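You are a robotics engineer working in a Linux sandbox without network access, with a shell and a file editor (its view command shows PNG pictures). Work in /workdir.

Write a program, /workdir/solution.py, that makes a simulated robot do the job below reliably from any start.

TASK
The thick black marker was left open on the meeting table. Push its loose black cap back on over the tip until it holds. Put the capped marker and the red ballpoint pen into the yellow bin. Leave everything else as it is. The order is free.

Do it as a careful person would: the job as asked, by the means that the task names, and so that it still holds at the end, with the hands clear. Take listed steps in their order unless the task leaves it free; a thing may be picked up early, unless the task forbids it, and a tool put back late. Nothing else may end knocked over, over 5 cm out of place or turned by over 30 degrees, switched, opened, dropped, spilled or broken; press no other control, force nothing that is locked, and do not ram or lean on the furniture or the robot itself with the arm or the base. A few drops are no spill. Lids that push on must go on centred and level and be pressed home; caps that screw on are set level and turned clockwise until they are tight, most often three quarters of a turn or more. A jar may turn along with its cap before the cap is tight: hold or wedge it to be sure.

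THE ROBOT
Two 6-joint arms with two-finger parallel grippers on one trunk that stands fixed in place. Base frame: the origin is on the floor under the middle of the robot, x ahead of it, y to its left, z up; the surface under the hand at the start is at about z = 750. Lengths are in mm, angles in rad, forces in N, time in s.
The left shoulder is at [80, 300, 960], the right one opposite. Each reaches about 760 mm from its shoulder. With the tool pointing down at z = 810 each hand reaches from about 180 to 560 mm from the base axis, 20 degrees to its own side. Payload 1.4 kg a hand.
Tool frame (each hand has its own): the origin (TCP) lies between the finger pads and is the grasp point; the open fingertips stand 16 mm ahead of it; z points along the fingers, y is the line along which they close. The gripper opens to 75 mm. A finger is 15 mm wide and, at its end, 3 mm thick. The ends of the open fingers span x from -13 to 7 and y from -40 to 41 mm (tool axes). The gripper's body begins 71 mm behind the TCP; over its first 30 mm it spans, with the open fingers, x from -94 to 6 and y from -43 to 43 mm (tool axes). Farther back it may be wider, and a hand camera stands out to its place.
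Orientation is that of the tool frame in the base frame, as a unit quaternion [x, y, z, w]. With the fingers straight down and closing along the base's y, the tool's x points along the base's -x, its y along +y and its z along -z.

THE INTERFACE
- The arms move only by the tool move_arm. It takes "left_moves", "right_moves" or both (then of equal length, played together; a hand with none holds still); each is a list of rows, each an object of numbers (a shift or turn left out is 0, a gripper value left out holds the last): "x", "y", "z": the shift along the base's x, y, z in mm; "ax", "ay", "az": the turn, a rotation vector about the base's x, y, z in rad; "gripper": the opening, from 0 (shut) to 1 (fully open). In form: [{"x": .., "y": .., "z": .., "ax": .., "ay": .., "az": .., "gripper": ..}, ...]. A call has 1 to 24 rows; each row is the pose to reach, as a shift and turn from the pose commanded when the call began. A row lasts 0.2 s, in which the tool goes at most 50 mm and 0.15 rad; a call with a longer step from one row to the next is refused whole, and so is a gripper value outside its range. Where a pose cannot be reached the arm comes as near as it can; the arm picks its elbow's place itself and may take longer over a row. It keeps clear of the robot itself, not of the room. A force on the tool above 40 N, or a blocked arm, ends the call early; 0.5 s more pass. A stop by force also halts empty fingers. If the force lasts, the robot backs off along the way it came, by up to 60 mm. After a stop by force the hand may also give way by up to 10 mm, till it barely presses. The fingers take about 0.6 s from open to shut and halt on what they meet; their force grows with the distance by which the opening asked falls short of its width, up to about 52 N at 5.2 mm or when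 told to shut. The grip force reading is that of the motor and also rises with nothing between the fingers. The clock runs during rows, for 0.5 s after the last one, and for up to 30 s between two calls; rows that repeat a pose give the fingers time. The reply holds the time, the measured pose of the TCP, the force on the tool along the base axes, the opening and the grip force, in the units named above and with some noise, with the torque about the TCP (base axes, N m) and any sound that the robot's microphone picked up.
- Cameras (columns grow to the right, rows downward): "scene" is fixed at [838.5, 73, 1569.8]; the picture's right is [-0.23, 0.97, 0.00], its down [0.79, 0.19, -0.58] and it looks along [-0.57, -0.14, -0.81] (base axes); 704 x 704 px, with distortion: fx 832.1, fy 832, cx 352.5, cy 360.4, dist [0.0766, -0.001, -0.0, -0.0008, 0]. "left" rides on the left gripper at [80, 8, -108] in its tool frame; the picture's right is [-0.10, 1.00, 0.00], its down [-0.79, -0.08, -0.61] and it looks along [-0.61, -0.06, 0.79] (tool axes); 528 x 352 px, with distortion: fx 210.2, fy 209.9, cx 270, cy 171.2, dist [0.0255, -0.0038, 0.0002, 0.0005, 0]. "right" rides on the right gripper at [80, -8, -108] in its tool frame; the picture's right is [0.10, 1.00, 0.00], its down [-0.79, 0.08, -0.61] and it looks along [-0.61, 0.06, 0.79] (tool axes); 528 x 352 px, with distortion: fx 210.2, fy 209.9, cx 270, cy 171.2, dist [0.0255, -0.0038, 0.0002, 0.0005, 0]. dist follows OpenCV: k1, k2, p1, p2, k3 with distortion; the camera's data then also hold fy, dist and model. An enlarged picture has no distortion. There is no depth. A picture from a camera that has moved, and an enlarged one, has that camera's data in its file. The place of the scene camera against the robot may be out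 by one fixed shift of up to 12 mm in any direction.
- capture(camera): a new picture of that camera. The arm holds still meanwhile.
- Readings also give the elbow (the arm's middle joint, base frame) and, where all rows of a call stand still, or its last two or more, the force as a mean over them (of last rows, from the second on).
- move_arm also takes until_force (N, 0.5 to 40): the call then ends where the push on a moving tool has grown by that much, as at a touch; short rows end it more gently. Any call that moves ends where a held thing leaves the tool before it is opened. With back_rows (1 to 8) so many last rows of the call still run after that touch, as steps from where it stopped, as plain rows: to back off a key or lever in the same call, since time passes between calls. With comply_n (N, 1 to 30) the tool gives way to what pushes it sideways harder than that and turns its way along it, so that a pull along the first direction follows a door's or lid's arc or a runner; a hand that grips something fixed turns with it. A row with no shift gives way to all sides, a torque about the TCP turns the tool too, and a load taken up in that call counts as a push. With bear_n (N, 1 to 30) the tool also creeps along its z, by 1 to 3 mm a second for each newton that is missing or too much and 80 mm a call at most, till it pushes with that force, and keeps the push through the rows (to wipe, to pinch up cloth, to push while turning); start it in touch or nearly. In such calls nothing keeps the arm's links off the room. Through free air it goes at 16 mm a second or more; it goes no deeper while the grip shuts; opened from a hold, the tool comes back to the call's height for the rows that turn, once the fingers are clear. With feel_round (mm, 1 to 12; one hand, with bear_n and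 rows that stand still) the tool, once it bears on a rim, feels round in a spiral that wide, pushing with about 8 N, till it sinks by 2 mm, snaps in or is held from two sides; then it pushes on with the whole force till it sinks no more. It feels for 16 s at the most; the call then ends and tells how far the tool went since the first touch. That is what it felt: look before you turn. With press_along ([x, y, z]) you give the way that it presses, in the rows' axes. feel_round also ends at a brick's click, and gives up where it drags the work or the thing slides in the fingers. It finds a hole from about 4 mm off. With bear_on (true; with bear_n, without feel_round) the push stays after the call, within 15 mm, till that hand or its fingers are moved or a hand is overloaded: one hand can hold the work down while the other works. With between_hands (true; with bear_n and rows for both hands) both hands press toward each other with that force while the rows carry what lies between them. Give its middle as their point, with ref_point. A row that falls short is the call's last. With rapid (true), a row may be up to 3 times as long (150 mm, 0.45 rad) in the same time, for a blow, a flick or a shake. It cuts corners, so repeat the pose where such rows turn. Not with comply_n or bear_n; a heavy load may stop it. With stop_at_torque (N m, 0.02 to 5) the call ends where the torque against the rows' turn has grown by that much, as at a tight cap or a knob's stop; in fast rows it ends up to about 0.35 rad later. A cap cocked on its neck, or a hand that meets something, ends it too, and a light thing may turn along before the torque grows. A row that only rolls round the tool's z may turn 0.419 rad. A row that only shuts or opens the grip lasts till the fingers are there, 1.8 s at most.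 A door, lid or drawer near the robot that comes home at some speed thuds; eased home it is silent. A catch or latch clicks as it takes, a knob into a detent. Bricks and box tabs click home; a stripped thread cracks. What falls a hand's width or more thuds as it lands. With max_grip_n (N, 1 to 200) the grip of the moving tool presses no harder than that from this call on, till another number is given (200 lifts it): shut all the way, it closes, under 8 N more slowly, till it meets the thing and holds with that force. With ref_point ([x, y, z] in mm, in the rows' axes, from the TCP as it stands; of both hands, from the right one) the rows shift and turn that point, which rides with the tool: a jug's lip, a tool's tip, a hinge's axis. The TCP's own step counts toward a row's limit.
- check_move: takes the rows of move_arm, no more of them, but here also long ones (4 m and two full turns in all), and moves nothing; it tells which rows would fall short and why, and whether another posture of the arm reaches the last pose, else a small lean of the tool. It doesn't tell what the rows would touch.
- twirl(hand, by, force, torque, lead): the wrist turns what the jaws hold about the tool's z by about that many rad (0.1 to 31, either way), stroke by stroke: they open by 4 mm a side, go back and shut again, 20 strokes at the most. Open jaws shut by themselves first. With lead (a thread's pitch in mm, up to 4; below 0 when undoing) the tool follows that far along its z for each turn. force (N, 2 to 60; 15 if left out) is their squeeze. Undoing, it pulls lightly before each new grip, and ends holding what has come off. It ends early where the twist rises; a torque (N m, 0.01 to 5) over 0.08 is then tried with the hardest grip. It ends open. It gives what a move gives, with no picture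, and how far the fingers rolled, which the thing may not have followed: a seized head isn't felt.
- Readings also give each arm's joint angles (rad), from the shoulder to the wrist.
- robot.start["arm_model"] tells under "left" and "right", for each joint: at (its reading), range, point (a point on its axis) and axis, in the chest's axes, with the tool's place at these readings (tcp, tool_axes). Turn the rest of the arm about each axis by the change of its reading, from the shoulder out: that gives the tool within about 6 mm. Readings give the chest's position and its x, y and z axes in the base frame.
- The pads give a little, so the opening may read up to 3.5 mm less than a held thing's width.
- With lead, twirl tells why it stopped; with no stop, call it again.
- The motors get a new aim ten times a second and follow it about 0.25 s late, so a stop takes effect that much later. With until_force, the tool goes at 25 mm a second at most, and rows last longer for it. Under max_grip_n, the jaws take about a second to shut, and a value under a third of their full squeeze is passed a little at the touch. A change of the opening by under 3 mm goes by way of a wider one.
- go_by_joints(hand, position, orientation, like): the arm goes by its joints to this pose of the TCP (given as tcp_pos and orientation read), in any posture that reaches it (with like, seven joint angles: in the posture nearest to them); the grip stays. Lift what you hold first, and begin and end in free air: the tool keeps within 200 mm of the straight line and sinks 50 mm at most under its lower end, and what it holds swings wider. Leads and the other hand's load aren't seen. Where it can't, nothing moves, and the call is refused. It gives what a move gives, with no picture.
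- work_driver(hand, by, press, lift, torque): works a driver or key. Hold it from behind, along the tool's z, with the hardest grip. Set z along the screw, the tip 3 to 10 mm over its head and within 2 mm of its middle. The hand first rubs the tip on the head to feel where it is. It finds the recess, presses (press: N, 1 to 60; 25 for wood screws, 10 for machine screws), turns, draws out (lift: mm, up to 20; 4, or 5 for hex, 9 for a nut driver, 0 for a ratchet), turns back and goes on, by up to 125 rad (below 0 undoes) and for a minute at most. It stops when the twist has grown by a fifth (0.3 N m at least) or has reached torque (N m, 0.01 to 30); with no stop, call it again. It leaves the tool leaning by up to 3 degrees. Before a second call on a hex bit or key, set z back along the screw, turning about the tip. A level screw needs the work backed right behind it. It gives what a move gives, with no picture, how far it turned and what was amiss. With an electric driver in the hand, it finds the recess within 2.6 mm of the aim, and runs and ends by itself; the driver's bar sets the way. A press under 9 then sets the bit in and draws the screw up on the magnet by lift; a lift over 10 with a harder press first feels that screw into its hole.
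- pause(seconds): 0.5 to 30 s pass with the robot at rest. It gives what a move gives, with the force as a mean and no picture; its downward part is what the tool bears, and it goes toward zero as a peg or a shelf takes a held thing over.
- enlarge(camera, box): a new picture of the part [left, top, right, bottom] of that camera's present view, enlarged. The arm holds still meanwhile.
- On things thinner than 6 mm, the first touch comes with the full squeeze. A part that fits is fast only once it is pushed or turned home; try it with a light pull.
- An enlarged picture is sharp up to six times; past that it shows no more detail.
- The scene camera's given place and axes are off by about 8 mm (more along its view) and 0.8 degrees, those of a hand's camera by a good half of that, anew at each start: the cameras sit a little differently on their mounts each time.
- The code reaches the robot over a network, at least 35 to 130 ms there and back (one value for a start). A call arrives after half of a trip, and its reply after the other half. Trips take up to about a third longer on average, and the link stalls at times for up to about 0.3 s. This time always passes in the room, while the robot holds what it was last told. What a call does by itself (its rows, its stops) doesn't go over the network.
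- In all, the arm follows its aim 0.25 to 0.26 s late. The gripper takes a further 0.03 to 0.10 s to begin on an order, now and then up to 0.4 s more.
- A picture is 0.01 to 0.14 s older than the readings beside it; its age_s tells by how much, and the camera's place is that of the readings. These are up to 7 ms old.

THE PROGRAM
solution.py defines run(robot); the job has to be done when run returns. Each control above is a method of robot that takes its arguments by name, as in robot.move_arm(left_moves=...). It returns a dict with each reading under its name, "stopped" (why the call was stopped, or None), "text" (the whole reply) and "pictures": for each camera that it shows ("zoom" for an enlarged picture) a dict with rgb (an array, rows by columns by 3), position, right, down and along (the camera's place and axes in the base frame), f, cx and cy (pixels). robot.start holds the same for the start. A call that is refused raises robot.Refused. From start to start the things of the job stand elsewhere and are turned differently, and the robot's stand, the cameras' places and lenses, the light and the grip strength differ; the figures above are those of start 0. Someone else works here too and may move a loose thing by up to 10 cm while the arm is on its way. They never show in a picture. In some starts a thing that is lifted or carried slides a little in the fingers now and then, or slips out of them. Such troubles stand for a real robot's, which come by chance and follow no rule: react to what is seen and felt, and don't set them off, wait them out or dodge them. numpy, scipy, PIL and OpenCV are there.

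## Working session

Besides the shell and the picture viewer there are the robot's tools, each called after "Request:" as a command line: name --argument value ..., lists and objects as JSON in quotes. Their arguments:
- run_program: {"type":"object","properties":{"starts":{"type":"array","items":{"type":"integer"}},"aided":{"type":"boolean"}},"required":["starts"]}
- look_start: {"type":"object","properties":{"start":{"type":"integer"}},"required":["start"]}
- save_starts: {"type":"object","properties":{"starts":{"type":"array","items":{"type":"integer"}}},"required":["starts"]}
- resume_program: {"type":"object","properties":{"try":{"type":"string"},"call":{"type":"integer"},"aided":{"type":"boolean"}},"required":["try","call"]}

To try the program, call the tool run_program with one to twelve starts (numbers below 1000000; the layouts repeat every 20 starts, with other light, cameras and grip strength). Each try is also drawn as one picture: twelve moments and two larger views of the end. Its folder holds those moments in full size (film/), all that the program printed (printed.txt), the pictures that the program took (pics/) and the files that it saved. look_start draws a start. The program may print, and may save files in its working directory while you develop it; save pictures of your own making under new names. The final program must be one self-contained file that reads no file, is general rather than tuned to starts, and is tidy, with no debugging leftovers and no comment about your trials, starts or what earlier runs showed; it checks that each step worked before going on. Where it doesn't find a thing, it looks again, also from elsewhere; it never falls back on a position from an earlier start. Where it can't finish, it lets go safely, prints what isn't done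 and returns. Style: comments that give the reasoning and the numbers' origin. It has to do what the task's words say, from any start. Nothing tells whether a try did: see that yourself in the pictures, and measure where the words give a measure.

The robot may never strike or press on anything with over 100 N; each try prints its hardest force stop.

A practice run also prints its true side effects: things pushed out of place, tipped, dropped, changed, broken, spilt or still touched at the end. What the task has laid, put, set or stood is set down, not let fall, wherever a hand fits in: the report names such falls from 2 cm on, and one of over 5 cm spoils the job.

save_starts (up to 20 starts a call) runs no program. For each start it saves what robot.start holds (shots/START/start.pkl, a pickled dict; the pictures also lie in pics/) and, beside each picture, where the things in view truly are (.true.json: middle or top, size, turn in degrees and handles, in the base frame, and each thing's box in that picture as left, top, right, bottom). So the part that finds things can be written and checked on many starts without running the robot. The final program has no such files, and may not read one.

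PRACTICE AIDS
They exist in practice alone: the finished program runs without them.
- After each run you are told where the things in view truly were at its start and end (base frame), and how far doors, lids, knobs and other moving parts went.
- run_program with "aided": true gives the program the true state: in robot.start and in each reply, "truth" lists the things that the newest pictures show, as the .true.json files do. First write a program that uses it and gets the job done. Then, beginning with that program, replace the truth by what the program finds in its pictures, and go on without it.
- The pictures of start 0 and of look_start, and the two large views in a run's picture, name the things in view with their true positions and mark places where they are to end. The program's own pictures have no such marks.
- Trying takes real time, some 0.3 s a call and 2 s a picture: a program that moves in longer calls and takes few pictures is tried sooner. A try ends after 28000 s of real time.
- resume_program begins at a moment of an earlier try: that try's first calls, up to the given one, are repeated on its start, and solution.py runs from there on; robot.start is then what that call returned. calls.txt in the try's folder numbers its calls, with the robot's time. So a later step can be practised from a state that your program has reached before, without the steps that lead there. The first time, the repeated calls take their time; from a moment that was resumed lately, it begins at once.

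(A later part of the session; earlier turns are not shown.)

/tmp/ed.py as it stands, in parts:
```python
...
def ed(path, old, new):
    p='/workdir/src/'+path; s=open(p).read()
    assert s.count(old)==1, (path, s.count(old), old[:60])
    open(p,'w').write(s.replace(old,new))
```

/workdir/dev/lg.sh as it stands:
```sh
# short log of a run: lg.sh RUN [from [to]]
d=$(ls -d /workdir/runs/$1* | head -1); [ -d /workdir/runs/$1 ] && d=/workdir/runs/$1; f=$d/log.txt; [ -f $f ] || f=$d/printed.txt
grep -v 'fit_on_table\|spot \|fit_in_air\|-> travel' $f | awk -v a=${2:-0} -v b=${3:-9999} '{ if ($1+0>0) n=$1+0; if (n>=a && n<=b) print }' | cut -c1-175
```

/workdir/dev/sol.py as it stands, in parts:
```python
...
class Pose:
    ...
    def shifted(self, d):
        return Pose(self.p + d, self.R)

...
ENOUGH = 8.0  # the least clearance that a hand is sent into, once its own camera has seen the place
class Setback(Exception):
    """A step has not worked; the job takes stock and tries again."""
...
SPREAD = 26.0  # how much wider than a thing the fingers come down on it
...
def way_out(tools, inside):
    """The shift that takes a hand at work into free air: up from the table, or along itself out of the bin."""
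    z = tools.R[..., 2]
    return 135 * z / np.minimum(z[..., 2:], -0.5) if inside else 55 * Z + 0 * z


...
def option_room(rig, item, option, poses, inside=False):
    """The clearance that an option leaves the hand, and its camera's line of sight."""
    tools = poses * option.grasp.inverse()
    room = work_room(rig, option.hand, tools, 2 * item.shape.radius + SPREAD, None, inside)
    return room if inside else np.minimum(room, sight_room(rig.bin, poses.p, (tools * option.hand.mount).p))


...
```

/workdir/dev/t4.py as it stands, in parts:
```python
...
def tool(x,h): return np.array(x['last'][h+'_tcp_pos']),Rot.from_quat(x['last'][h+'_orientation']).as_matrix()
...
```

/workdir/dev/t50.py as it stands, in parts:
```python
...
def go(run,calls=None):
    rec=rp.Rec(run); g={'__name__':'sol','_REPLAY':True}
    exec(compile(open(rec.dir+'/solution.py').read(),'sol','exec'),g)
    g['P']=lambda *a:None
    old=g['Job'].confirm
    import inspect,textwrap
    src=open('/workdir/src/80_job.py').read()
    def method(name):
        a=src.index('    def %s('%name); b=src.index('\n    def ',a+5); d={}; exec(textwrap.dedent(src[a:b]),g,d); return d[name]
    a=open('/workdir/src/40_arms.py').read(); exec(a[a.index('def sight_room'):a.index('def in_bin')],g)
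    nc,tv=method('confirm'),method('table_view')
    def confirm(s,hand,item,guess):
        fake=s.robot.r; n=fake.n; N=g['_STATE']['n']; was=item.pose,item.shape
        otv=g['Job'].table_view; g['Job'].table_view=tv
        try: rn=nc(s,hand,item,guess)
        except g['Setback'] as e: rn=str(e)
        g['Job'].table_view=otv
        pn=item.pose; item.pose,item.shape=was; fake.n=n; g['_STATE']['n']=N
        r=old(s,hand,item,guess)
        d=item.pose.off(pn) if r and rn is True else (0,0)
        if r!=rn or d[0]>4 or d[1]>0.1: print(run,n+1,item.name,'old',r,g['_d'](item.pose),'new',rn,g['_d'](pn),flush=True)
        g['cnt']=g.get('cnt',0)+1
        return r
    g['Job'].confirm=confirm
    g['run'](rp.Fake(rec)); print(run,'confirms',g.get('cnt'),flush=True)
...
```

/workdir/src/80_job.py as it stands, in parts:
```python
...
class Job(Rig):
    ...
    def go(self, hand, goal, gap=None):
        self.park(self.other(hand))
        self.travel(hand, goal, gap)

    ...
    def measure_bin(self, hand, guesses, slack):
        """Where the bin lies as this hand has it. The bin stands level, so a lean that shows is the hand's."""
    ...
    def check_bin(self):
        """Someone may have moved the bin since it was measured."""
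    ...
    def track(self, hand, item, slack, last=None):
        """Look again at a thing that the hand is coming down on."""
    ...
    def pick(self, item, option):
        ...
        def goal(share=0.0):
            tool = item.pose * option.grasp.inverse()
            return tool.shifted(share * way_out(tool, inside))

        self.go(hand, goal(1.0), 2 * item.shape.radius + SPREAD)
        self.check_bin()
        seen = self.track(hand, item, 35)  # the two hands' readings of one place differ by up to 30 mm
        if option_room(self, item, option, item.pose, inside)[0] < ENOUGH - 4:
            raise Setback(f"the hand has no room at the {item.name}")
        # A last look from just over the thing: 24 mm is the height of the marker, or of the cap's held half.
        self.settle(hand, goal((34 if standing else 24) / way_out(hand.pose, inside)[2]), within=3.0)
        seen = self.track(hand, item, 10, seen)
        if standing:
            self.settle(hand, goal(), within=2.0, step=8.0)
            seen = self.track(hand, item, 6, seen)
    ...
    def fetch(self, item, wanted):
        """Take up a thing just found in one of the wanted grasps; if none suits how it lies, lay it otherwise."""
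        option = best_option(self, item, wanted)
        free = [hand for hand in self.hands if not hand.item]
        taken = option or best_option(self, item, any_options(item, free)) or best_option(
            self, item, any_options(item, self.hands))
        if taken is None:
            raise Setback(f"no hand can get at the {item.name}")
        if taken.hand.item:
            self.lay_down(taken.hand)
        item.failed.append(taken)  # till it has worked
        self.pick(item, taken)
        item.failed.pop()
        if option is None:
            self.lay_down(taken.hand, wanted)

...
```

```bash
cd /workdir && cat dev/hooks.py; sed -n 1,60p dev/rp.py
```

```text
# ================= dev hooks =================
import pickle as _pickle, time as _time, traceback as _tb, functools as _ft
_MAX = 400; _LOG = []; _STATE = dict(t=0.0, n=0, truth={}, pic=0)
def _pack(r):
    r = dict(r)
    if r.get("pictures"):
        r["pictures"] = {k: {**v, "rgb": None} for k, v in r["pictures"].items()}
    return r
class _Rec:
    def __init__(s, robot):
        s.r = robot; s.start = robot.start; s.Refused = getattr(robot, "Refused", Exception); _LOG.append(("start", {}, _pack(robot.start))); s.see(robot.start)
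    def see(s, o):
        if o.get("truth"): _STATE["truth"] = {**_STATE["truth"], **{t["name"]: t for t in o["truth"] if t["centre"][1] < 560}}
        _STATE["t"] = o.get("time", _STATE["t"])
    def __getattr__(s, name):
        def call(**kw):
            if _STATE["n"] >= _MAX: raise KeyboardInterrupt("call budget")
            o = getattr(s.r, name)(**kw); _LOG.append((name, kw, _pack(o))); _STATE["n"] += 1; s.see(o)
            extra = [l[:150] for l in o["text"].splitlines() if l.startswith("heard") or "out of reach" in l]
            if o.get("stopped") or extra: P("   !!", name, o.get("stopped"), extra)
            return o
        return call
_print = print; _F = None if "_REPLAY" in globals() else open("log.txt", "w")
def P(*a): _print("%3d %6.1f" % (_STATE["n"], _STATE["t"]), *a, flush=True, file=_F)
def print(*a, **k):
    P(*a)
    if _F: _print(_STATE["n"], *a, flush=True)
def _d(T):
    if T is None: return "None"
    return "%s hd%d el%d" % (_v(T.p), np.degrees(heading_of(T.axis)), np.degrees(np.arcsin(np.clip(T.axis[2], -1, 1))))
def _v(p): return "[" + " ".join("%.1f" % x for x in p) + "]"
def _tool(T): return "%s hd%d lean%d" % (_v(T.p), np.degrees(heading_of(T.axis)), np.degrees(np.arccos(np.clip(-T.R[2, 2], -1, 1))))
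def _arg(a):
    if isinstance(a, (Hand, Item)): return a.name
    if isinstance(a, Option): return "%s grasp %s lim %.0f" % (a.hand.name, _d(a.grasp), min(a.limit, 99))
    if isinstance(a, Pose): return _tool(a)
    if isinstance(a, np.ndarray): return str(a.round())
    if isinstance(a, (int, float)): return "%.1f" % a
    return "."
_TN = dict(pen="ballpoint pen", marker="permanent marker", cap="marker cap")
def _tr(name):
    t = _STATE["truth"].get(_TN.get(name, name))
    return "" if t is None else "TRUE %s yaw %s tilt %s" % (t["centre"], t.get("yaw"), t.get("tilt"))
def _wrap(cls, name, after=None, before=True):
    f = getattr(cls, name)
    @_ft.wraps(f)
    def g(s, *a, **k):
        if before: P(name, *[_arg(x) for x in a])
        r = f(s, *a, **k)
        if after: P("  ->", name, after(s, r, *a))
        return r
    setattr(cls, name, g)
for _n in ("find", "pick", "lay_down", "put_away", "put_cap_on", "overlook", "recover"): _wrap(Job, _n)
_wrap(Job, "find_bin", lambda s, r: _d(s.bin) + " " + _tr("parts bin"))
_wrap(Job, "confirm", lambda s, r, h, it, g: "%s %s %s" % (r, _d(it.pose), _tr(it.name)), False)
_wrap(Job, "track", lambda s, r, h, it, sl, *a: "%.2f %s %s" % (r.score, _d(it.pose), _tr(it.name)), False)
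_wrap(Job, "measure_bin", lambda s, r, h, gs, sl: "%s %s tilt %s %s" % (r, _d(s.bin), np.degrees(turn_vector(h.tilt)).round(1), _tr("parts bin")), False)
_wrap(Job, "let_go", lambda s, r, h, i: _tool(h.pose))
_wrap(Rig, "travel", lambda s, r, h, g, *a: "%s %s off %.1f" % (h.name, _tool(h.pose), h.pose.off(g)[0]), False)
_wrap(Rig, "touch_down", lambda s, r, h, g: "%s vs goal %s F %s" % (_tool(h.pose), (h.pose.p - g.p).round(1), _LOG[-1][2][h.name + "_contact_force"]), False)
_wrap(Rig, "grip", lambda s, r, h, g: "%s %.1f" % (h.name, h.gap), False)
_wrap(Rig, "shut", lambda s, r, h: "%s %.1f" % (h.name, h.gap), False)
_wrap(Rig, "check_grasp", lambda s, r, h: "%s %s grasp %s held %s %s" % (h.name, r, _d(h.grasp), _d(h.held), _tr(h.item.name)), False)
def _je(s, r, *a):
    g, aside, R = s.errors()
    return "%s gap %.1f miss %.1f angle %.1f ahead %.1f offset %s %s" % (r, g, np.linalg.norm(aside), np.degrees(np.linalg.norm(turn_vector(R))), s.ahead, s.offset.p.round(1), np.degrees(turn_vector(s.offset.R)).round(1))
for _n in ("sight", "measure", "advance", "rock", "holds"): _wrap(Joining, _n, _je, False)
def _fw(name):
    f = globals()[name]
    def g(view, shape, *a, **k):
        _STATE["depth"] = _STATE.get("depth", 0) + 1
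        try: r = f(view, shape, *a, **k)
        finally: _STATE["depth"] -= 1
        if _STATE["depth"] == 0:
            for x in (r[:3] if isinstance(r, list) else [r]):
                P("       ", name, shape.colour, shape.ends, None if x is None else "%.2f/%.2f %s v %s" % (x.score, x.seen, _d(x.pose), np.r_[x.values[:3], np.degrees(x.values[3:])].round(1)))
            if "_SHOW" in globals(): _SHOW(name, view, shape, r, a)
        return r
    globals()[name] = g
for _n in ("fit_on_table", "fit_in_air", "spot"): _fw(_n)
_pib = place_in_bin
def place_in_bin(rig, hand, item, grasp, others, rounds=14):
    r = _pib(rig, hand, item, grasp, others, rounds)
    if rounds > 6: P("   place_in_bin", hand.name, _d(rig.bin.inverse() * r[0]), "room %.1f" % r[1])
    return r
_run = run
def run(robot):
    t0 = _time.time(); c0 = _time.process_time()
    try: globals().get("_experiment", _run)(_Rec(robot))
    except KeyboardInterrupt: print('BUDGET')
    except BaseException: _tb.print_exc(file=__import__("sys").stdout)
    finally:
        P("END real %.0f cpu %.0f" % (_time.time() - t0, _time.process_time() - c0))
        if "_REPLAY" not in globals(): _pickle.dump(_LOG, open("rec.pkl", "wb"))
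def level(heading): return np.stack([np.cos(heading), np.sin(heading), 0.0 * heading], -1)
"""Offline access to a recorded run: python rp.py RUN  (replay), or import and use Rec."""
import sys,glob,pickle,os,json
import numpy as np, cv2
class Refused(Exception): pass
class End(BaseException): pass
def rundir(run):
    if os.path.isdir('/workdir/runs/'+run): return '/workdir/runs/'+run
    return [d for d in sorted(glob.glob(f'/workdir/runs/{run}*'))][0]
class Rec:
    def __init__(s,run):
        s.dir=rundir(run); s.log=pickle.load(open(s.dir+'/rec.pkl','rb'))
        fs=sorted(glob.glob(s.dir+'/pics/*.png'),key=lambda f:int(os.path.basename(f).split('_')[0]))
        s.files={}
        first=[f for f in fs if os.path.basename(f).startswith('000_')]; rest=[f for f in fs if f not in first]
        s.files[0]={os.path.basename(f)[4:-4]:f for f in first}; k=0
        for n,(name,kw,r) in enumerate(s.log):
            if n and r.get('pictures'):
                s.files[n]={}
                for c in r['pictures']:
                    if k<len(rest): s.files[n][c]=rest[k]
                    k+=1
    def reply(s,n):
        r=dict(s.log[n][2])
        if r.get('pictures'):
            r['pictures']={c:{**p,'rgb':np.ascontiguousarray(cv2.imread(s.files[n][c])[...,::-1])} for c,p in r['pictures'].items()}
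        return r
class Fake:
    Refused=Refused
    def __init__(s,rec,stop=10**9): s.rec=rec; s.n=0; s.stop=stop; s.start=rec.reply(0)
    def __getattr__(s,name):
        def call(**kw):
            s.n+=1
            if s.n>=len(s.rec.log) or s.n>s.stop: raise End('end of record')
            was=s.rec.log[s.n][0]
            if was!=name:
                if {was,name}=={'capture','enlarge'}:
                    r=s.rec.reply(s.n); p=list(r['pictures'].values())[0]; r['pictures']={'zoom':p,kw['camera']:p}; return r
                raise End(f'diverged at {s.n}: recorded {was}, asked {name}')
            return s.rec.reply(s.n)
        return call
def replay(run,show=(),stop=None,src=None,cols=3,w=600):
    rec=Rec(run); g={'__name__':'sol','_REPLAY':True}
    code=open(src or rec.dir+'/solution.py').read() if src!='new' else open('/workdir/dev/sol.py').read()+open('/workdir/dev/hooks.py').read()
    exec(compile(code,'sol','exec'),g); ims={}
    import dv
    def _SHOW(name,view,shape,r,args):
        n=g['_STATE']['n']
        if n not in show: return
        key=(n,id(view))
        if key not in ims:
            im=dv.G(view.rgb); im[view.free==0]=(im[view.free==0]*0.75+np.array([0,0,60])).astype(np.uint8)
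            cv2.putText(im,str(n),(3,14),0,0.5,(255,255,0)); ims[key]=[im,view,[]]
        for x in (r[:3] if isinstance(r,list) else [r]):
            if x is not None: ims[key][2].append((x.score*min(1,x.seen*2),shape,getattr(x,'seeming',x.pose),name))
    g['_SHOW']=_SHOW
    g['run'](Fake(rec,stop or (max(show) if show else 10**9)))
    out=[]
    for im,view,fits in ims.values():
        best={}
        for f in sorted(fits,key=lambda f:f[0]): best[(f[1].ends,f[3]=='spot')]=f
```

```bash
cd /workdir && sed -n 255,365p runs/028_start17/log.txt | cut -c1-200
```

```text
115  211.8         fit_on_table black (-21, 21.0) 0.48/1.00 [681.5 126.7 758.7] hd0 el0 v [-0.9 -0.6 -0.1  0.2 -0.2  0.2]
115  211.8         fit_on_table black (-21, 21.0) 0.50/1.00 [680.4 126.4 759.0] hd179 el0 v [-0.1 -0.2  0.   0.  -0.3 -0.1]
115  211.8         fit_on_table black (-21, 21.0) 0.46/1.00 [664.6 110.1 758.6] hd-92 el0 v [ 0.   0.  -0.   0.1  0.3 -0. ]
115  211.8         fit_on_table black (-21, 21.0) 0.59/1.00 [688.0 146.7 758.5] hd179 el0 v [ 0.1  1.8  0.2 -0.2 -4.7  0.3]
115  211.8         fit_on_table black (-21, 21.0) 0.50/1.00 [682.2 127.0 758.6] hd179 el0 v [-0.2 -0.4 -0.2  0.3 -0.3  0.2]
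115  211.8   -> confirm False None TRUE [301.0, 0.0, 771.0] yaw -90.0 tilt 0
115  211.8 overlook [ 659. -103.  771.]
117  221.7   -> travel left [396.4 301.6 887.4] hd-179 lean0 off 2.4
119  229.1   -> travel right [489.9 -5.3 958.5] hd-30 lean41 off 0.6
120  229.1         spot black (-21, 21.0) 0.85/1.00 [655.2 -93.1 771.1] hd0 el-90 v [ 4.2 -5.6  0.1 -0.  -0.2 -0.2]
120  229.1         spot black (-21, 21.0) 0.83/1.00 [665.5 143.1 771.1] hd0 el-90 v [ 7.5  6.6  0.1  0.   0.5 -0.4]
120  229.1         spot black (-21, 21.0) 0.82/1.00 [682.0 144.7 758.8] hd0 el0 v [ -0.5  -2.3  -0.2 -15.   -0.4   0.3]
121  229.1         spot black (-21, 21.0) 0.74/1.00 [664.4 -91.5 759.3] hd179 el0 v [-0.6  3.   0.3 14.   0.2 -0.5]
121  229.1         spot black (-21, 21.0) 0.68/1.00 [648.5 -77.4 758.7] hd103 el0 v [ 1.  -0.4 -0.3 -1.6 -0.   0. ]
121  229.1         spot black (-21, 21.0) 0.66/1.00 [655.4 -93.6 771.0] hd0 el-90 v [ 0.9 -2.6  0.  -0.  -0.3  0.2]
121  229.1         fit_on_table black (-21, 21.0) 0.48/1.00 [663.8 -91.3 759.5] hd179 el0 v [-0.6  0.2  0.2  0.   0.1 -0.6]
121  229.1         fit_on_table black (-21, 21.0) 0.39/1.00 [648.6 -77.4 758.6] hd103 el0 v [ 0.1  0.  -0.1 -0.1 -0.   0.1]
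121  229.1         fit_on_table black (-21, 21.0) 0.33/1.00 [654.7 -92.7 770.8] hd0 el-90 v [-0.7  0.9 -0.2 -0.  -0.6  0.1]
121  229.1         fit_on_table black (-21, 21.0) 0.32/1.00 [654.0 -93.7 770.9] hd0 el-90 v [-1.2 -0.7 -0.2 -0.  -0.2 -0.1]
121  229.1         fit_on_table black (-21, 21.0) 0.47/1.00 [664.1 -91.6 759.3] hd0 el0 v [-0.3 -0.1 -0.1  0.   0.2 -0.4]
121  229.1         fit_on_table black (-21, 21.0) 0.40/1.00 [648.4 -77.3 758.6] hd-78 el0 v [-0.1  0.1 -0.1 -1.9  0.1  0.1]
121  229.1   -> confirm False None TRUE [301.0, 0.0, 771.0] yaw -90.0 tilt 0
121  229.1 overlook [350.   0. 750.]
123  237.8   -> travel right [338.1 -1.5 911.5] hd-165 lean12 off 2.6
124  237.8         spot black (-21, 21.0) 0.84/1.00 [303.9 25.5 776.8] hd0 el-90 v [ 6.4  1.  -0.2 -0.   0.1 -0.2]
125  237.8         spot black (-21, 21.0) 0.89/1.00 [297.8 15.9 767.6] hd0 el-90 v [ -6.7 -12.1  -3.4  -0.    4.   -3. ]
125  237.8         spot black (-21, 21.0) 0.69/1.00 [315.7 31.3 759.4] hd27 el0 v [ 4.2  3.3  0.4 12.6  0.2 -0.1]
125  237.8         spot black (-21, 21.0) 0.47/1.00 [304.3 43.8 758.7] hd123 el0 v [ 3.3 -5.2 -0.3 18.7 -1.  -0.8]
125  237.8         fit_on_table black (-21, 21.0) 0.80/1.00 [298.1 15.8 767.0] hd0 el-90 v [ 0.3 -0.1 -0.6 -0.   4.1 -3. ]
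125  237.8         fit_on_table black (-21, 21.0) 0.45/1.00 [315.9 31.3 759.5] hd27 el0 v [0.2 0.1 0.2 0.  0.2 0. ]
125  237.8         fit_on_table black (-21, 21.0) 0.37/1.00 [304.1 44.2 758.6] hd123 el0 v [-0.2  0.4 -0.1  0.  -1.1 -0.8]
125  237.8         fit_on_table black (-21, 21.0) 0.77/1.00 [294.8 14.8 773.2] hd0 el-90 v [ -9.1 -10.8  -3.6   0.    4.2  -3.8]
125  237.8         fit_on_table black (-21, 21.0) 0.45/1.00 [316.0 31.3 759.6] hd-152 el0 v [ 0.3  0.1  0.2  0.   0.3 -0.1]
125  237.8         fit_on_table black (-21, 21.0) 0.41/1.00 [304.0 44.3 758.7] hd-56 el0 v [-0.3  0.5 -0.1 -0.2 -1.1 -0.9]
125  237.8   -> confirm True [298.1 15.8 767.0] hd0 el-90 TRUE [301.0, 0.0, 771.0] yaw -90.0 tilt 0
125  237.8 pick cap right grasp [-2.0 0.0 13.5] hd0 el90 lim 99
127  246.8   -> travel right [299.2 16.2 836.3] hd-29 lean0 off 1.7
128  246.8         fit_on_table yellow (0, 0) 0.94/1.00 [470.5 3.2 757.4] hd-173 el0 v [ 5.2  6.1 -0.7 -0.1  0.   0.1]
129  246.8         fit_on_table black (-21, 21.0) 0.98/1.00 [281.1 18.9 761.6] hd0 el-90 v [-17.    3.1  -5.4  -0.    4.   -3. ]
129  246.8   -> track 0.98 [281.1 18.9 761.6] hd0 el-90 TRUE [301.0, 0.0, 771.0] yaw -90.0 tilt 0
129  246.8 Setback: the hand has no room at the cap.
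129  246.8 recover
129  246.8 put_cap_on
129  246.8 find cap
130  246.8         spot black (-21, 21.0) 0.98/1.00 [282.0 18.3 763.1] hd0 el-90 v [-15.5  -2.7  -7.9  -0.    4.2  -2.7]
130  246.8         spot black (-21, 21.0) 0.79/1.00 [281.9 18.4 763.0] hd0 el-90 v [ 8.9 -6.1 -8.  -0.   4.2 -2.8]
130  246.8         spot black (-21, 21.0) 0.79/1.00 [279.2 26.7 759.7] hd155 el0 v [-4.3  2.2  0.7  5.8  0.2  0.3]
130  246.8         fit_on_table black (-21, 21.0) 0.97/1.00 [279.9 18.8 761.3] hd0 el-90 v [-2.1  0.5 -1.7 -0.   4.2 -3.6]
130  246.8         fit_on_table black (-21, 21.0) 0.97/1.00 [279.9 18.9 761.3] hd0 el-90 v [-2.1  0.5 -1.7 -0.   4.1 -3.6]
130  246.8         fit_on_table black (-21, 21.0) 0.58/1.00 [279.2 26.7 759.7] hd155 el0 v [ 0.1 -0.1  0.1 -0.1  0.3  0.4]
130  246.8         fit_on_table black (-21, 21.0) 0.96/1.00 [280.1 19.2 761.2] hd0 el-90 v [-0.9  0.2 -0.4 -0.   3.9 -3.3]
130  246.8         fit_on_table black (-21, 21.0) 0.58/1.00 [279.1 26.7 760.2] hd-24 el0 v [-0.  -0.1  0.6 -0.1  0.3  0.5]
130  246.8   -> confirm True [279.9 18.8 761.3] hd0 el-90 TRUE [301.0, 0.0, 771.0] yaw -90.0 tilt 0
130  246.8 pick cap right grasp [-2.0 0.0 13.5] hd0 el70 lim 99
131  252.6   -> travel right [280.0 12.4 828.8] hd-105 lean21 off 1.8
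132  252.6         fit_on_table yellow (0, 0) 0.93/1.00 [469.5 3.9 757.2] hd-173 el0 v [ 4.2  6.8 -0.9 -0.1 -0.   0. ]
133  252.6         fit_on_table black (-21, 21.0) 0.91/1.00 [299.4 34.2 767.0] hd0 el-90 v [19.4 15.3  5.7 -0.  -1.6  1. ]
133  252.6   -> track 0.91 [299.4 34.2 767.0] hd0 el-90 TRUE [301.0, 0.0, 771.0] yaw -90.0 tilt 0
133  252.6 Setback: the hand has no room at the cap.
133  252.6 recover
133  252.6 put_cap_on
133  252.6 find cap
134  252.6         spot black (-21, 21.0) 0.95/1.00 [296.9 30.3 765.6] hd69 el0 v [-4.1 -8.2  6.6  9.   2.5 -1.3]
134  252.6         spot black (-21, 21.0) 0.95/1.00 [298.4 31.2 768.5] hd0 el-90 v [ 4.4 10.2 -2.5 -0.  -0.6  0.7]
134  252.6         spot black (-21, 21.0) 0.75/1.00 [298.5 31.5 768.4] hd0 el-90 v [ -6.  -10.5  -2.6  -0.   -0.7   0.8]
134  252.6         fit_on_table black (-21, 21.0) 0.90/1.00 [296.8 30.2 765.8] hd68 el0 v [-0.2 -0.1  0.2 -0.1  2.5 -1.4]
134  252.6         fit_on_table black (-21, 21.0) 0.91/1.00 [298.7 32.1 768.3] hd0 el-90 v [ 0.3  0.9 -0.2 -0.  -1.   0.9]
134  252.6         fit_on_table black (-21, 21.0) 0.91/1.00 [298.7 32.2 768.3] hd0 el-90 v [ 0.2  0.7 -0.2 -0.  -1.1  0.9]
134  252.6         fit_on_table black (-21, 21.0) 0.91/1.00 [298.5 31.7 768.4] hd0 el-90 v [-0.8 -2.4  1.4 -0.  -0.8  0.8]
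134  252.6         fit_on_table black (-21, 21.0) 0.86/1.00 [296.8 30.0 767.0] hd-112 el0 v [-0.2 -0.3  1.3 -2.   2.7 -1.5]
134  252.6   -> confirm True [298.7 32.1 768.3] hd0 el-90 TRUE [301.0, 0.0, 771.0] yaw -90.0 tilt 0
134  252.6 pick cap right grasp [-2.0 0.0 13.5] hd0 el90 lim 99
135  259.4   -> travel right [300.8 31.7 837.7] hd-15 lean1 off 1.0
136  259.4         fit_on_table yellow (0, 0) 0.94/1.00 [470.4 2.8 757.5] hd-173 el0 v [ 5.1  5.8 -0.6 -0.1  0.   0.1]
137  259.4         fit_on_table black (-21, 21.0) 0.98/1.00 [282.0 15.6 764.3] hd0 el-90 v [-16.7 -16.6  -3.9   0.    4.7  -2.4]
137  259.4   -> track 0.98 [282.0 15.6 764.3] hd0 el-90 TRUE [301.0, 0.0, 771.0] yaw -90.0 tilt 0
137  259.4 Setback: the hand has no room at the cap.
137  259.4 recover
137  259.4 put_cap_on
137  259.4 find cap
138  259.4         spot black (-21, 21.0) 0.99/1.00 [281.9 15.2 764.7] hd0 el-90 v [-12.1  -9.3  -6.3   0.    4.9  -2.6]
138  259.4         spot black (-21, 21.0) 0.81/0.90 [277.5 21.0 760.1] hd7 el0 v [-6.  -3.5  1.1  7.8 -0.2  0.3]
138  259.4         spot black (-21, 21.0) 0.46/0.66 [261.0 15.2 758.7] hd21 el0 v [ 5.5 -2.3 -0.3 -8.7 -0.1 -0.5]
138  259.4         fit_on_table black (-21, 21.0) 0.98/1.00 [279.4 14.8 762.8] hd0 el-90 v [-2.5 -0.4 -1.9 -0.   5.1 -3.5]
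138  259.4         fit_on_table black (-21, 21.0) 0.63/0.90 [277.6 21.0 760.6] hd7 el0 v [ 0.  -0.   0.4  0.1 -0.2  0.2]
138  259.4         fit_on_table black (-21, 21.0) 0.43/0.65 [261.0 16.2 759.2] hd21 el0 v [-0.   1.   0.5  0.4  0.1 -0.5]
138  259.4         fit_on_table black (-21, 21.0) 0.98/1.00 [280.5 15.1 763.6] hd0 el-90 v [-1.5 -0.4 -0.8  0.   4.9 -3.1]
138  259.4         fit_on_table black (-21, 21.0) 0.64/0.88 [277.8 21.0 760.5] hd-172 el0 v [ 0.3  0.1  0.4  0.  -0.2  0.1]
138  259.4         fit_on_table black (-21, 21.0) 0.44/0.63 [261.4 16.4 758.9] hd-159 el0 v [ 0.4  1.2  0.2 -1.1  0.1 -0.5]
138  259.4   -> confirm True [279.4 14.8 762.8] hd0 el-90 TRUE [301.0, 0.0, 771.0] yaw -90.0 tilt 0
138  259.4 pick cap right grasp [-2.0 0.0 13.5] hd0 el70 lim 99
139  265.9   -> travel right [273.8 10.2 829.1] hd-119 lean19 off 2.7
140  265.9         fit_on_table yellow (0, 0) 0.94/1.00 [469.6 3.8 757.3] hd-173 el0 v [ 4.4  6.7 -0.8 -0.1 -0.   0. ]
141  265.9         fit_on_table black (-21, 21.0) 0.86/1.00 [303.4 29.2 768.4] hd0 el-90 v [24.  14.4  5.5  0.   0.7  2.3]
141  265.9   -> track 0.86 [303.4 29.2 768.4] hd0 el-90 TRUE [301.0, 0.0, 771.0] yaw -90.0 tilt 0
141  265.9 Setback: the hand has no room at the cap.
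141  265.9 recover
141  265.9 put_cap_on
141  265.9 find cap
142  265.9         spot black (-21, 21.0) 0.92/1.00 [302.0 27.6 769.5] hd0 el-90 v [ 8.   6.6 -1.5  0.   1.1  1.9]
142  265.9         spot black (-21, 21.0) 0.92/1.00 [298.9 28.4 765.6] hd52 el0 v [ -9.1 -10.1   6.6   7.3   2.5  -2.3]
142  265.9         spot black (-21, 21.0) 0.71/1.00 [302.2 28.0 769.5] hd0 el-90 v [ -5.8 -14.   -1.5  -0.    0.9   2. ]
142  265.9         fit_on_table black (-21, 21.0) 0.85/1.00 [302.2 27.7 769.6] hd0 el-90 v [ 0.2  0.1  0.  -0.   1.1  2.1]
142  265.9         fit_on_table black (-21, 21.0) 0.84/1.00 [298.7 28.1 765.7] hd52 el0 v [-0.3 -0.2  0.  -0.2  2.7 -2.5]
142  265.9         fit_on_table black (-21, 21.0) 0.84/1.00 [302.3 27.9 769.5] hd0 el-90 v [ 0.1 -0.1  0.  -0.   1.   2.1]
142  265.9         fit_on_table black (-21, 21.0) 0.84/1.00 [302.3 28.0 769.5] hd0 el-90 v [-1.1 -1.2  1.1 -0.   0.9  2.1]
142  265.9         fit_on_table black (-21, 21.0) 0.79/1.00 [299.1 28.3 767.0] hd-124 el0 v [ 0.1 -0.   1.3  3.6  2.5 -2.3]
142  265.9   -> confirm True [302.2 27.7 769.6] hd0 el-90 TRUE [301.0, 0.0, 771.0] yaw -90.0 tilt 0
142  265.9 Setback: no hand can get at the cap.
142  265.9 recover
142  265.9 put_cap_on
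```

```bash
cd /workdir && cp -r src /tmp/src_before_room && cat /tmp/ed.py && python - <<'EOF'
import sys; sys.path.insert(0,'/tmp')
from ed import ed
ed('80_job.py', '''            return tool.shifted(share * way_out(tool, inside))

        self.go(hand, goal(1.0), 2 * item.shape.radius + SPREAD)
        self.check_bin()
        seen = self.track(hand, item, 35)  # the two hands' readings of one place differ by up to 30 mm
        if option_room(self, item, option, item.pose, inside)[0] < ENOUGH - 4:
            raise Setback(f"the hand has no room at the {item.name}")
''', '''            return tool.shifted(share * way_out(tool, inside))

        def cramped():
            return option_room(self, item, option, item.pose, inside)[0] < ENOUGH - 4

        self.go(hand, goal(1.0), 2 * item.shape.radius + SPREAD)
        self.check_bin()
        seen = self.track(hand, item, 35)  # the two hands' readings of one place differ by up to 30 mm
        # So the bin may only seem to be in the way; seen from the same pose, it has the same error as the thing.
        if cramped() and (not self.measure_bin(hand, [self.bin], 30) or cramped()):
            raise Setback(f"the hand has no room at the {item.name}")
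''')
ed('80_job.py', '''        if taken is None:
            raise Setback(f"no hand can get at the {item.name}")
''', '''        if taken is None:
            self.bin_is_known = False  # so that bin and thing are both measured anew, from elsewhere
            raise Setback(f"no hand can get at the {item.name}")
''')
EOF
python dev/lint.py; bash dev/build.sh dev dev/e9.py
```

```text
import sys
def ed(path, old, new):
    p='/workdir/src/'+path; s=open(p).read()
    assert s.count(old)==1, (path, s.count(old), old[:60])
    open(p,'w').write(s.replace(old,new))
unused def run
```

Request:
run_program --starts '[17,37,57,77,10,15]' --aided true

```text
start 17: the program ran to its end; ended at 384 s after 234 calls; force stops 0; side effects: yellow bin was pushed out of place; picture: runs/029_start17/film.png
truly, at the start (base frame, mm): permanent marker middle [319.0, 202.0, 758.0], turned -97.0 degrees; parts bin middle [509.0, 26.0, 805.0], turned -174.0 degrees; ballpoint pen middle [374.0, -137.0, 755.0], turned -70.0 degrees; pencil middle [460.0, 269.0, 754.0], turned -85.0 degrees; red pen button middle [308.0, -162.0, 755.0], slid to -0.0 (shut 0.0, open 5.0); marker cap middle [301.0, 0.0, 771.0], turned -90.0 degrees; usb charger middle [704.0, 55.0, 685.0], turned -90.0 degrees; cable box lid middle [706.0, 0.0, 748.0], turned to -0.0 degrees (shut 0.0, open 105.0)
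truly, at the end (base frame, mm): permanent marker middle [483.0, 11.0, 765.0], turned 115.0 degrees; parts bin middle [463.0, 4.0, 805.0], turned -173.0 degrees; ballpoint pen middle [472.0, -26.0, 761.0], turned -85.0 degrees; pencil middle [460.0, 269.0, 754.0], turned -85.0 degrees; red pen button middle [402.0, -33.0, 761.0], slid to -0.0 (shut 0.0, open 5.0); marker cap middle [533.0, 32.0, 764.0], turned -65.0 degrees; usb charger middle [704.0, 55.0, 685.0], turned -90.0 degrees
truly, parts that move: red pen button slides from 0 (shut) to 5 (open) mm: -0 at the start, -0 to -0 on the way, -0 at the end; cable box lid turns from 0 (shut) to 105 (open) degrees: -0 at the start, -0 to -0 on the way, -0 at the end; white pen button slides from 0 (shut) to 5 (open) mm: -0 at the start, -0 to -0 on the way, -0 at the end
5 DRAG [-55. -26.   0.] [ 24.  62.  26. 181.]
14 DRAGGED [459.0, -6.0, 805.0] -173.0 [ 29.  70.  19. 186.]
15 Setback: the bin has been moved.
180 Setback: the cameras do not make out nib and cap.

start 37: the program ran to its end; ended at 320 s after 210 calls; force stops 0; side effects: none; picture: runs/029_start37/film.png
truly, at the start (base frame, mm): permanent marker middle [319.0, 202.0, 758.0], turned -97.0 degrees; parts bin middle [509.0, 26.0, 805.0], turned -174.0 degrees; ballpoint pen middle [374.0, -137.0, 755.0], turned -70.0 degrees; pencil middle [460.0, 269.0, 754.0], turned -85.0 degrees; red pen button middle [308.0, -162.0, 755.0], slid to -0.0 (shut 0.0, open 5.0); marker cap middle [301.0, 0.0, 771.0], turned -90.0 degrees; cable box lid middle [706.0, 0.0, 748.0], turned to -0.0 degrees (shut 0.0, open 105.0)
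truly, at the end (base frame, mm): permanent marker middle [478.0, 14.0, 764.0], turned -80.0 degrees; parts bin middle [463.0, 42.0, 805.0], turned -174.0 degrees; ballpoint pen middle [468.0, 74.0, 761.0], turned -88.0 degrees; pencil middle [460.0, 269.0, 754.0], turned -85.0 degrees; red pen button middle [397.0, 70.0, 761.0], slid to -0.0 (shut 0.0, open 5.0); marker cap middle [425.0, 3.0, 764.0], turned 100.0 degrees; usb charger middle [704.0, 55.0, 685.0], turned -90.0 degrees
truly, parts that move: red pen button slides from 0 (shut) to 5 (open) mm: -0 at the start, -0 to -0 on the way, -0 at the end; cable box lid turns from 0 (shut) to 105 (open) degrees: -0 at the start, -0 to -0 on the way, -0 at the end
5 DRAG [-47.  17.   0.] [ 39.  20.  68. 139.]
14 DRAGGED [464.0, 42.0, 805.0] -174.0 [ 41.  22.  67. 141.]
15 Setback: the bin has been moved.

start 57: the program ran to its end; ended at 328 s after 184 calls; force stops 0; side effects: none; picture: runs/029_start57/film.png
truly, at the start (base frame, mm): permanent marker middle [319.0, 202.0, 758.0], turned -97.0 degrees; parts bin middle [509.0, 26.0, 805.0], turned -174.0 degrees; ballpoint pen middle [374.0, -137.0, 755.0], turned -70.0 degrees; pencil middle [460.0, 269.0, 754.0], turned -85.0 degrees; red pen button middle [308.0, -162.0, 755.0], slid to -0.0 (shut 0.0, open 5.0); marker cap middle [301.0, 0.0, 771.0], turned -90.0 degrees; cable box lid middle [706.0, 0.0, 748.0], turned to -0.0 degrees (shut 0.0, open 105.0)
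truly, at the end (base frame, mm): permanent marker middle [467.0, -36.0, 765.0], turned -88.0 degrees; parts bin middle [470.0, -2.0, 805.0], turned -173.0 degrees; ballpoint pen middle [496.0, -14.0, 761.0], turned -88.0 degrees; pencil middle [460.0, 269.0, 754.0], turned -85.0 degrees; red pen button middle [426.0, -18.0, 761.0], slid to -0.0 (shut 0.0, open 5.0); marker cap middle [521.0, -36.0, 765.0], turned 92.0 degrees; usb charger middle [704.0, 55.0, 685.0], turned -90.0 degrees; cable box lid middle [706.0, 0.0, 748.0], turned to -0.0 degrees (shut 0.0, open 105.0)
truly, parts that move: red pen button slides from 0 (shut) to 5 (open) mm: -0 at the start, -0 to -0 on the way, -0 at the end; cable box lid turns from 0 (shut) to 105 (open) degrees: -0 at the start, -0 to -0 on the way, -0 at the end; white pen button slides from 0 (shut) to 5 (open) mm: -0 at the start, -0 to -0 on the way, -0 at the end
5 DRAG [-44. -29.   0.] [ 37.  67.  21. 186.]
14 DRAGGED [470.0, -2.0, 805.0] -173.0 [ 43.  68.  22. 183.]
15 Setback: the bin has been moved.

start 77: the program ran to its end; ended at 393 s after 209 calls; force stops 0; side effects: none; picture: runs/029_start77/film.png
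truly, at the start (base frame, mm): permanent marker middle [319.0, 202.0, 758.0], turned -97.0 degrees; parts bin middle [509.0, 26.0, 805.0], turned -174.0 degrees; ballpoint pen middle [374.0, -137.0, 755.0], turned -70.0 degrees; pencil middle [460.0, 269.0, 754.0], turned -85.0 degrees; red pen button middle [308.0, -162.0, 755.0], slid to -0.0 (shut 0.0, open 5.0); marker cap middle [301.0, 0.0, 771.0], turned -90.0 degrees; cable box lid middle [706.0, 0.0, 748.0], turned to -0.0 degrees (shut 0.0, open 105.0)
truly, at the end (base frame, mm): permanent marker middle [478.0, 15.0, 767.0], turned -63.0 degrees; parts bin middle [464.0, 5.0, 805.0], turned -173.0 degrees; ballpoint pen middle [473.0, -26.0, 761.0], turned -87.0 degrees; pencil middle [460.0, 269.0, 754.0], turned -85.0 degrees; red pen button middle [403.0, -30.0, 761.0], slid to -0.0 (shut 0.0, open 5.0); marker cap middle [527.0, 39.0, 767.0], turned -64.0 degrees; usb charger middle [704.0, 55.0, 685.0], turned -90.0 degrees
truly, parts that move: red pen button slides from 0 (shut) to 5 (open) mm: -0 at the start, -0 to -0 on the way, -0 at the end; cable box lid turns from 0 (shut) to 105 (open) degrees: -0 at the start, -0 to -0 on the way, -0 at the end
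5 DRAG [-54. -24.   0.] [ 25.  61.  28. 180.]
14 DRAGGED [461.0, 1.0, 805.0] -173.0 [ 32.  64.  26. 179.]
15 Setback: the bin has been moved.
114 Setback: no hand can get at the cap.
129 Setback: the hand has no room at the cap.
183 Setback: the bin is no longer where it was.

start 10: the program ran to its end; ended at 327 s after 190 calls; force stops 0; side effects: yellow bin was pushed out of place; picture: runs/029_start10/film.png
truly, at the start (base frame, mm): permanent marker middle [369.0, 202.0, 758.0], turned -97.0 degrees; parts bin middle [557.0, -6.0, 805.0], turned -4.0 degrees; ballpoint pen middle [424.0, -137.0, 755.0], turned -70.0 degrees; pencil middle [510.0, 269.0, 754.0], turned -85.0 degrees; red pen button middle [358.0, -162.0, 755.0], slid to -0.0 (shut 0.0, open 5.0); marker cap middle [351.0, 0.0, 771.0], turned -90.0 degrees
truly, at the end (base frame, mm): permanent marker middle [495.0, -10.0, 765.0], turned -93.0 degrees; parts bin middle [504.0, 8.0, 805.0], turned -4.0 degrees; ballpoint pen middle [514.0, 75.0, 761.0], turned -92.0 degrees; pencil middle [510.0, 269.0, 754.0], turned -85.0 degrees; red pen button middle [444.0, 76.0, 761.0], slid to -0.0 (shut 0.0, open 5.0); marker cap middle [549.0, -12.0, 764.0], turned -93.0 degrees
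truly, parts that move: red pen button slides from 0 (shut) to 5 (open) mm: -0 at the start, -0 to -0 on the way, -0 at the end; cable box lid turns from 0 (shut) to 105 (open) degrees: -0 at the start, -0 to -0 on the way, -0 at the end
7 DRAG [-50.  13.   0.] [ 26.  37.  36. 163.]
16 DRAGGED [500.0, 5.0, 805.0] -4.0 [ 19.  39.  33. 166.]
17 Setback: the bin has been moved.
107 Setback: the hand has no room at the cap.

start 15: the program ran to its end; ended at 31 s after 14 calls; force stops 0; side effects: yellow bin tipped; yellow bin was pushed out of place; yellow bin is still touched; picture: runs/029_start15/film.png
truly, at the start (base frame, mm): permanent marker middle [319.0, 102.0, 758.0], turned -97.0 degrees; parts bin middle [546.0, -59.0, 805.0], turned 23.0 degrees; ballpoint pen middle [374.0, -237.0, 755.0], turned -70.0 degrees; red pen button middle [308.0, -262.0, 755.0], slid to -0.0 (shut 0.0, open 5.0); pencil middle [460.0, 169.0, 754.0], turned -85.0 degrees; marker cap middle [301.0, -100.0, 771.0], turned -90.0 degrees; ballpoint pen middle [570.0, 595.0, 755.0], turned 169.0 degrees; cable box lid middle [706.0, -100.0, 748.0], turned to -0.0 degrees (shut 0.0, open 105.0); clear pen button middle [584.0, 665.0, 755.0], slid to -0.0 (shut 0.0, open 5.0); ballpoint pen middle [657.0, 618.0, 755.0], turned 26.0 degrees
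truly, at the end (base frame, mm): permanent marker middle [319.0, 102.0, 758.0], turned -97.0 degrees; parts bin middle [453.0, -18.0, 861.0], turned 24.0 degrees; ballpoint pen middle [374.0, -237.0, 755.0], turned -70.0 degrees; marker cap middle [301.0, -100.0, 771.0], turned -90.0 degrees; red pen button middle [308.0, -262.0, 755.0], slid to -0.0 (shut 0.0, open 5.0); pencil middle [460.0, 169.0, 754.0], turned -85.0 degrees; cable box lid middle [706.0, -100.0, 748.0], turned to -0.0 degrees (shut 0.0, open 105.0); ballpoint pen middle [570.0, 595.0, 755.0], turned 169.0 degrees; clear pen button middle [584.0, 665.0, 755.0], slid to -0.0 (shut 0.0, open 5.0); ballpoint pen middle [657.0, 618.0, 755.0], turned 26.0 degrees
truly, parts that move: red pen button slides from 0 (shut) to 5 (open) mm: -0 at the start, -0 to -0 on the way, -0 at the end; cable box lid turns from 0 (shut) to 105 (open) degrees: -0 at the start, -0 to -0 on the way, -0 at the end; clear pen button slides from 0 (shut) to 5 (open) mm: -0 at the start, -0 to -0 on the way, -0 at the end
7 DRAG [-79. -19.   0.] [ 33.  68.  27. 130.]
Traceback (most recent call last):
  File "solution.py", line 1938, in run
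    try: globals().get("_experiment", _run)(_Rec(robot))
         ~~~~~~~~~~~~~~~~~~~~~~~~~~~~~~~~~~^^^^^^^^^^^^^
  File "solution.py", line 1972, in _experiment
    job.send(hand, [hand.pose.shifted(d / 2), hand.pose.shifted(d)], 10); job.grip(hand, 55)
    ~~~~~~~~^^^^^^^^^^^^^^^^^^^^^^^^^^^^^^^^^^^^^^^^^^^^^^^^^^^^^^^^^^^^
  File "solution.py", line 914, in send
    self.move(hand, rows)
    ~~~~~~~~~^^^^^^^^^^^^
  File "solution.py", line 902, in move
    raise Setback(f"the {hand.name} arm was stopped: {reply['stopped']}")
<run_path>.Setback: the right arm was stopped: stopped in row 6 (right hand): the held thing left the tool; the commanded pose is now the measured one
```

```bash
cd /workdir && bash dev/lg.sh 029_start17 160 200 | head -60; echo ------; bash dev/lg.sh 029_start77 108 200 | head -90
```

```text
160  287.0   -> measure True gap 8.5 miss 2.1 angle 5.5 ahead 0.0 offset [ -8.9   3.2 -25.8] [-0.   8.7  1.1]
164  289.9   -> measure True gap 1.1 miss 2.6 angle 0.3 ahead 0.0 offset [ -7.2   0.5 -25.3] [-0.1  8.8  0.5]
169  293.6   -> measure False gap 6.0 miss 3.6 angle 1.5 ahead 0.0 offset [ -7.2   0.5 -25.3] [-0.1  8.8  0.5]
174  297.3   -> measure True gap 12.9 miss 4.4 angle 6.7 ahead 0.0 offset [-11.2   3.  -31.7] [-0.3  2.  -0.7]
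179  301.2   -> measure False gap 9.7 miss 5.1 angle 0.5 ahead 0.0 offset [-11.2   3.  -31.7] [-0.3  2.  -0.7]
180  303.6 Setback: the cameras do not make out nib and cap.
180  303.6 recover
180  303.6 put_cap_on
184  314.1   -> check_grasp left True grasp [-18.5 -0.1 7.1] hd0 el25 held [370.4 56.4 919.7] hd-89 el34 TRUE [370.0, 63.0, 927.0] yaw -73.0 tilt 53
185  314.1   -> sight None gap 79.1 miss 25.9 angle 0.7 ahead 0.0 offset [ -7.2   1.9 -23.1] [0. 0. 0.]
188  316.4   -> measure True gap 21.8 miss 2.0 angle 1.1 ahead 0.0 offset [-11.7  -1.  -23. ] [-0.   1.6 -0.1]
193  320.5   -> measure False gap 4.2 miss 1.6 angle 0.4 ahead 0.0 offset [-11.7  -1.  -23. ] [-0.   1.6 -0.1]
198  324.1   -> measure True gap 5.8 miss 2.5 angle 2.6 ahead 0.0 offset [ -8.5  -1.3 -19.5] [-0.   3.5  0.4]
------
108  198.5   -> check_grasp left True grasp [-18.6 -0.5 8.1] hd0 el23 held [327.7 240.0 801.4] hd-80 el-1 TRUE [327.0, 243.0, 812.0] yaw -167.0 tilt 90
108  198.5 put_cap_on
108  198.5 find cap
111  204.0 overlook [267. -11. 759.]
114  208.6   -> confirm True [308.9 11.1 765.0] hd0 el-90 TRUE [301.0, 0.0, 771.0] yaw -90.0 tilt 0
114  208.6 Setback: no hand can get at the cap.
114  208.6 recover
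115  212.0 find_bin
117  215.5 overlook [453.   3. 810.] 190.0
119  221.0   -> measure_bin True [464.0 5.7 758.2] hd-174 el0 tilt [ 2.9 -2.3  0. ] TRUE [464.0, 5.0, 805.0] yaw -173.0 tilt 0
121  227.4   -> find_bin [464.0 5.7 758.2] hd-174 el0 TRUE [464.0, 5.0, 805.0] yaw -173.0 tilt 0
121  227.4 put_cap_on
121  227.4 find cap
121  227.4 overlook [309.  11. 750.]
124  231.2   -> confirm True [301.7 19.0 763.5] hd0 el-90 TRUE [301.0, 0.0, 771.0] yaw -90.0 tilt 0
124  231.2 pick cap right grasp [-2.0 0.0 13.5] hd0 el90 lim 99
128  241.0   -> track 0.98 [279.6 18.1 761.9] hd0 el-90 TRUE [301.0, 0.0, 771.0] yaw -90.0 tilt 0
129  241.0   -> measure_bin True [454.9 -5.0 766.0] hd-173 el0 tilt [ 3.7 -5.4  0. ] TRUE [464.0, 5.0, 805.0] yaw -173.0 tilt 0
129  241.0 Setback: the hand has no room at the cap.
129  241.0 recover
129  241.0 put_cap_on
129  241.0 find cap
130  241.0   -> confirm True [279.8 17.7 762.6] hd0 el-90 TRUE [301.0, 0.0, 771.0] yaw -90.0 tilt 0
130  241.0 pick cap right grasp [-2.0 0.0 13.5] hd0 el60 lim 99
134  251.0   -> track 0.93 [297.0 33.0 774.5] hd0 el-90 TRUE [301.0, 0.0, 771.0] yaw -90.0 tilt 0
135  251.0   -> measure_bin True [455.5 29.1 766.3] hd-175 el0 tilt [ 1.2 -0.7  0. ] TRUE [464.0, 5.0, 805.0] yaw -173.0 tilt 0
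137  253.8   -> track 0.95 [296.4 29.0 773.5] hd0 el-90 TRUE [301.0, 0.0, 771.0] yaw -90.0 tilt 0
140  256.9   -> track 0.94 [294.6 21.0 778.1] hd0 el-90 TRUE [301.0, 0.0, 771.0] yaw -90.0 tilt 0
144  263.5   -> shut right 19.1
146  265.3   -> check_grasp right True grasp [-4.8 2.4 14.4] hd-1 el60 held [293.6 23.7 834.5] hd-61 el-89 TRUE [301.0, 2.0, 826.0] yaw -88.0 tilt 0
146  265.3 put_cap_on
151  283.5   -> check_grasp left True grasp [-18.8 0.3 8.7] hd0 el23 held [273.6 171.8 876.1] hd-71 el34 TRUE [273.0, 179.0, 883.0] yaw -153.0 tilt 52
152  283.5   -> sight None gap 70.3 miss 53.9 angle 0.7 ahead 0.0 offset [-9.4 43.2  1.9] [0. 0. 0.]
157  288.4   -> measure True gap 17.3 miss 6.2 angle 4.0 ahead 0.0 offset [-7.8 38.8 -5. ] [-0.   3.6  1.1]
162  292.5   -> measure True gap 7.0 miss 1.2 angle 0.7 ahead 0.0 offset [-6.9 36.9 -2.8] [0.  3.4 1.7]
167  297.1   -> measure True gap -16.6 miss 1.4 angle 0.3 ahead 0.0 offset [-6.9 35.7 -3.8] [0.  3.5 1.9]
169  300.0   -> advance None gap -26.2 miss 0.6 angle 0.3 ahead -0.1 offset [-6.9 35.7 -3.8] [0.  3.5 1.9]
170  301.3   -> advance None gap -31.7 miss 0.8 angle 0.4 ahead 0.4 offset [-6.9 35.7 -3.8] [0.  3.5 1.9]
171  302.7   -> advance None gap -33.4 miss 0.9 angle 0.2 ahead 4.7 offset [-6.9 35.7 -3.8] [0.  3.5 1.9]
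172  303.9    !! move_arm None ['heard: snap']
172  303.9   -> advance None gap -35.0 miss 0.7 angle 1.3 ahead 9.1 offset [-6.9 35.7 -3.8] [0.  3.5 1.9]
173  306.0   -> advance None gap -32.4 miss 1.6 angle 0.9 ahead -3.4 offset [-6.9 35.7 -3.8] [0.  3.5 1.9]
173  306.0   -> holds True gap -32.4 miss 1.6 angle 0.9 ahead -3.4 offset [-6.9 35.7 -3.8] [0.  3.5 1.9]
174  307.6   -> grip right 44.8
177  314.3   -> check_grasp left True grasp [-17.9 0.8 8.4] hd0 el23 held [273.2 173.5 875.2] hd-72 el33 TRUE [273.0, 182.0, 881.0] yaw -153.0 tilt 53
177  314.3 put_away marker
177  314.3    place_in_bin left [-17.0 -10.0 16.2] hd-157 el-1 room 10.8
182  329.9   -> check_grasp left True grasp [-18.2 0.8 8.5] hd0 el24 held [412.3 36.6 916.2] hd26 el0 TRUE [405.0, 35.0, 919.0] yaw -61.0 tilt 90
183  329.9   -> measure_bin False [455.5 29.1 766.3] hd-175 el0 tilt [ 2.8 -0.5  0. ] TRUE [464.0, 5.0, 805.0] yaw -173.0 tilt 0
183  329.9 Setback: the bin is no longer where it was.
183  329.9 recover
183  329.9 find_bin
186  339.3 overlook [471.   7. 814.] 190.0
189  349.4   -> measure_bin True [454.6 18.5 752.5] hd-174 el0 tilt [3.3 0.1 0. ] TRUE [464.0, 5.0, 805.0] yaw -173.0 tilt 0
192  360.0   -> find_bin [454.6 18.5 752.5] hd-174 el0 TRUE [464.0, 5.0, 805.0] yaw -173.0 tilt 0
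192  360.0 put_away marker
192  360.0    place_in_bin left [-11.0 -7.8 19.2] hd-159 el-3 room 11.8
196  369.3   -> check_grasp left True grasp [-18.2 0.7 8.6] hd0 el24 held [412.3 23.1 905.2] hd25 el-2 TRUE [404.0, 20.0, 908.0] yaw -63.0 tilt 92
197  369.3   -> measure_bin True [467.4 8.6 747.5] hd-174 el0 tilt [ 1.6 -0.   0. ] TRUE [464.0, 5.0, 805.0] yaw -173.0 tilt 0
```

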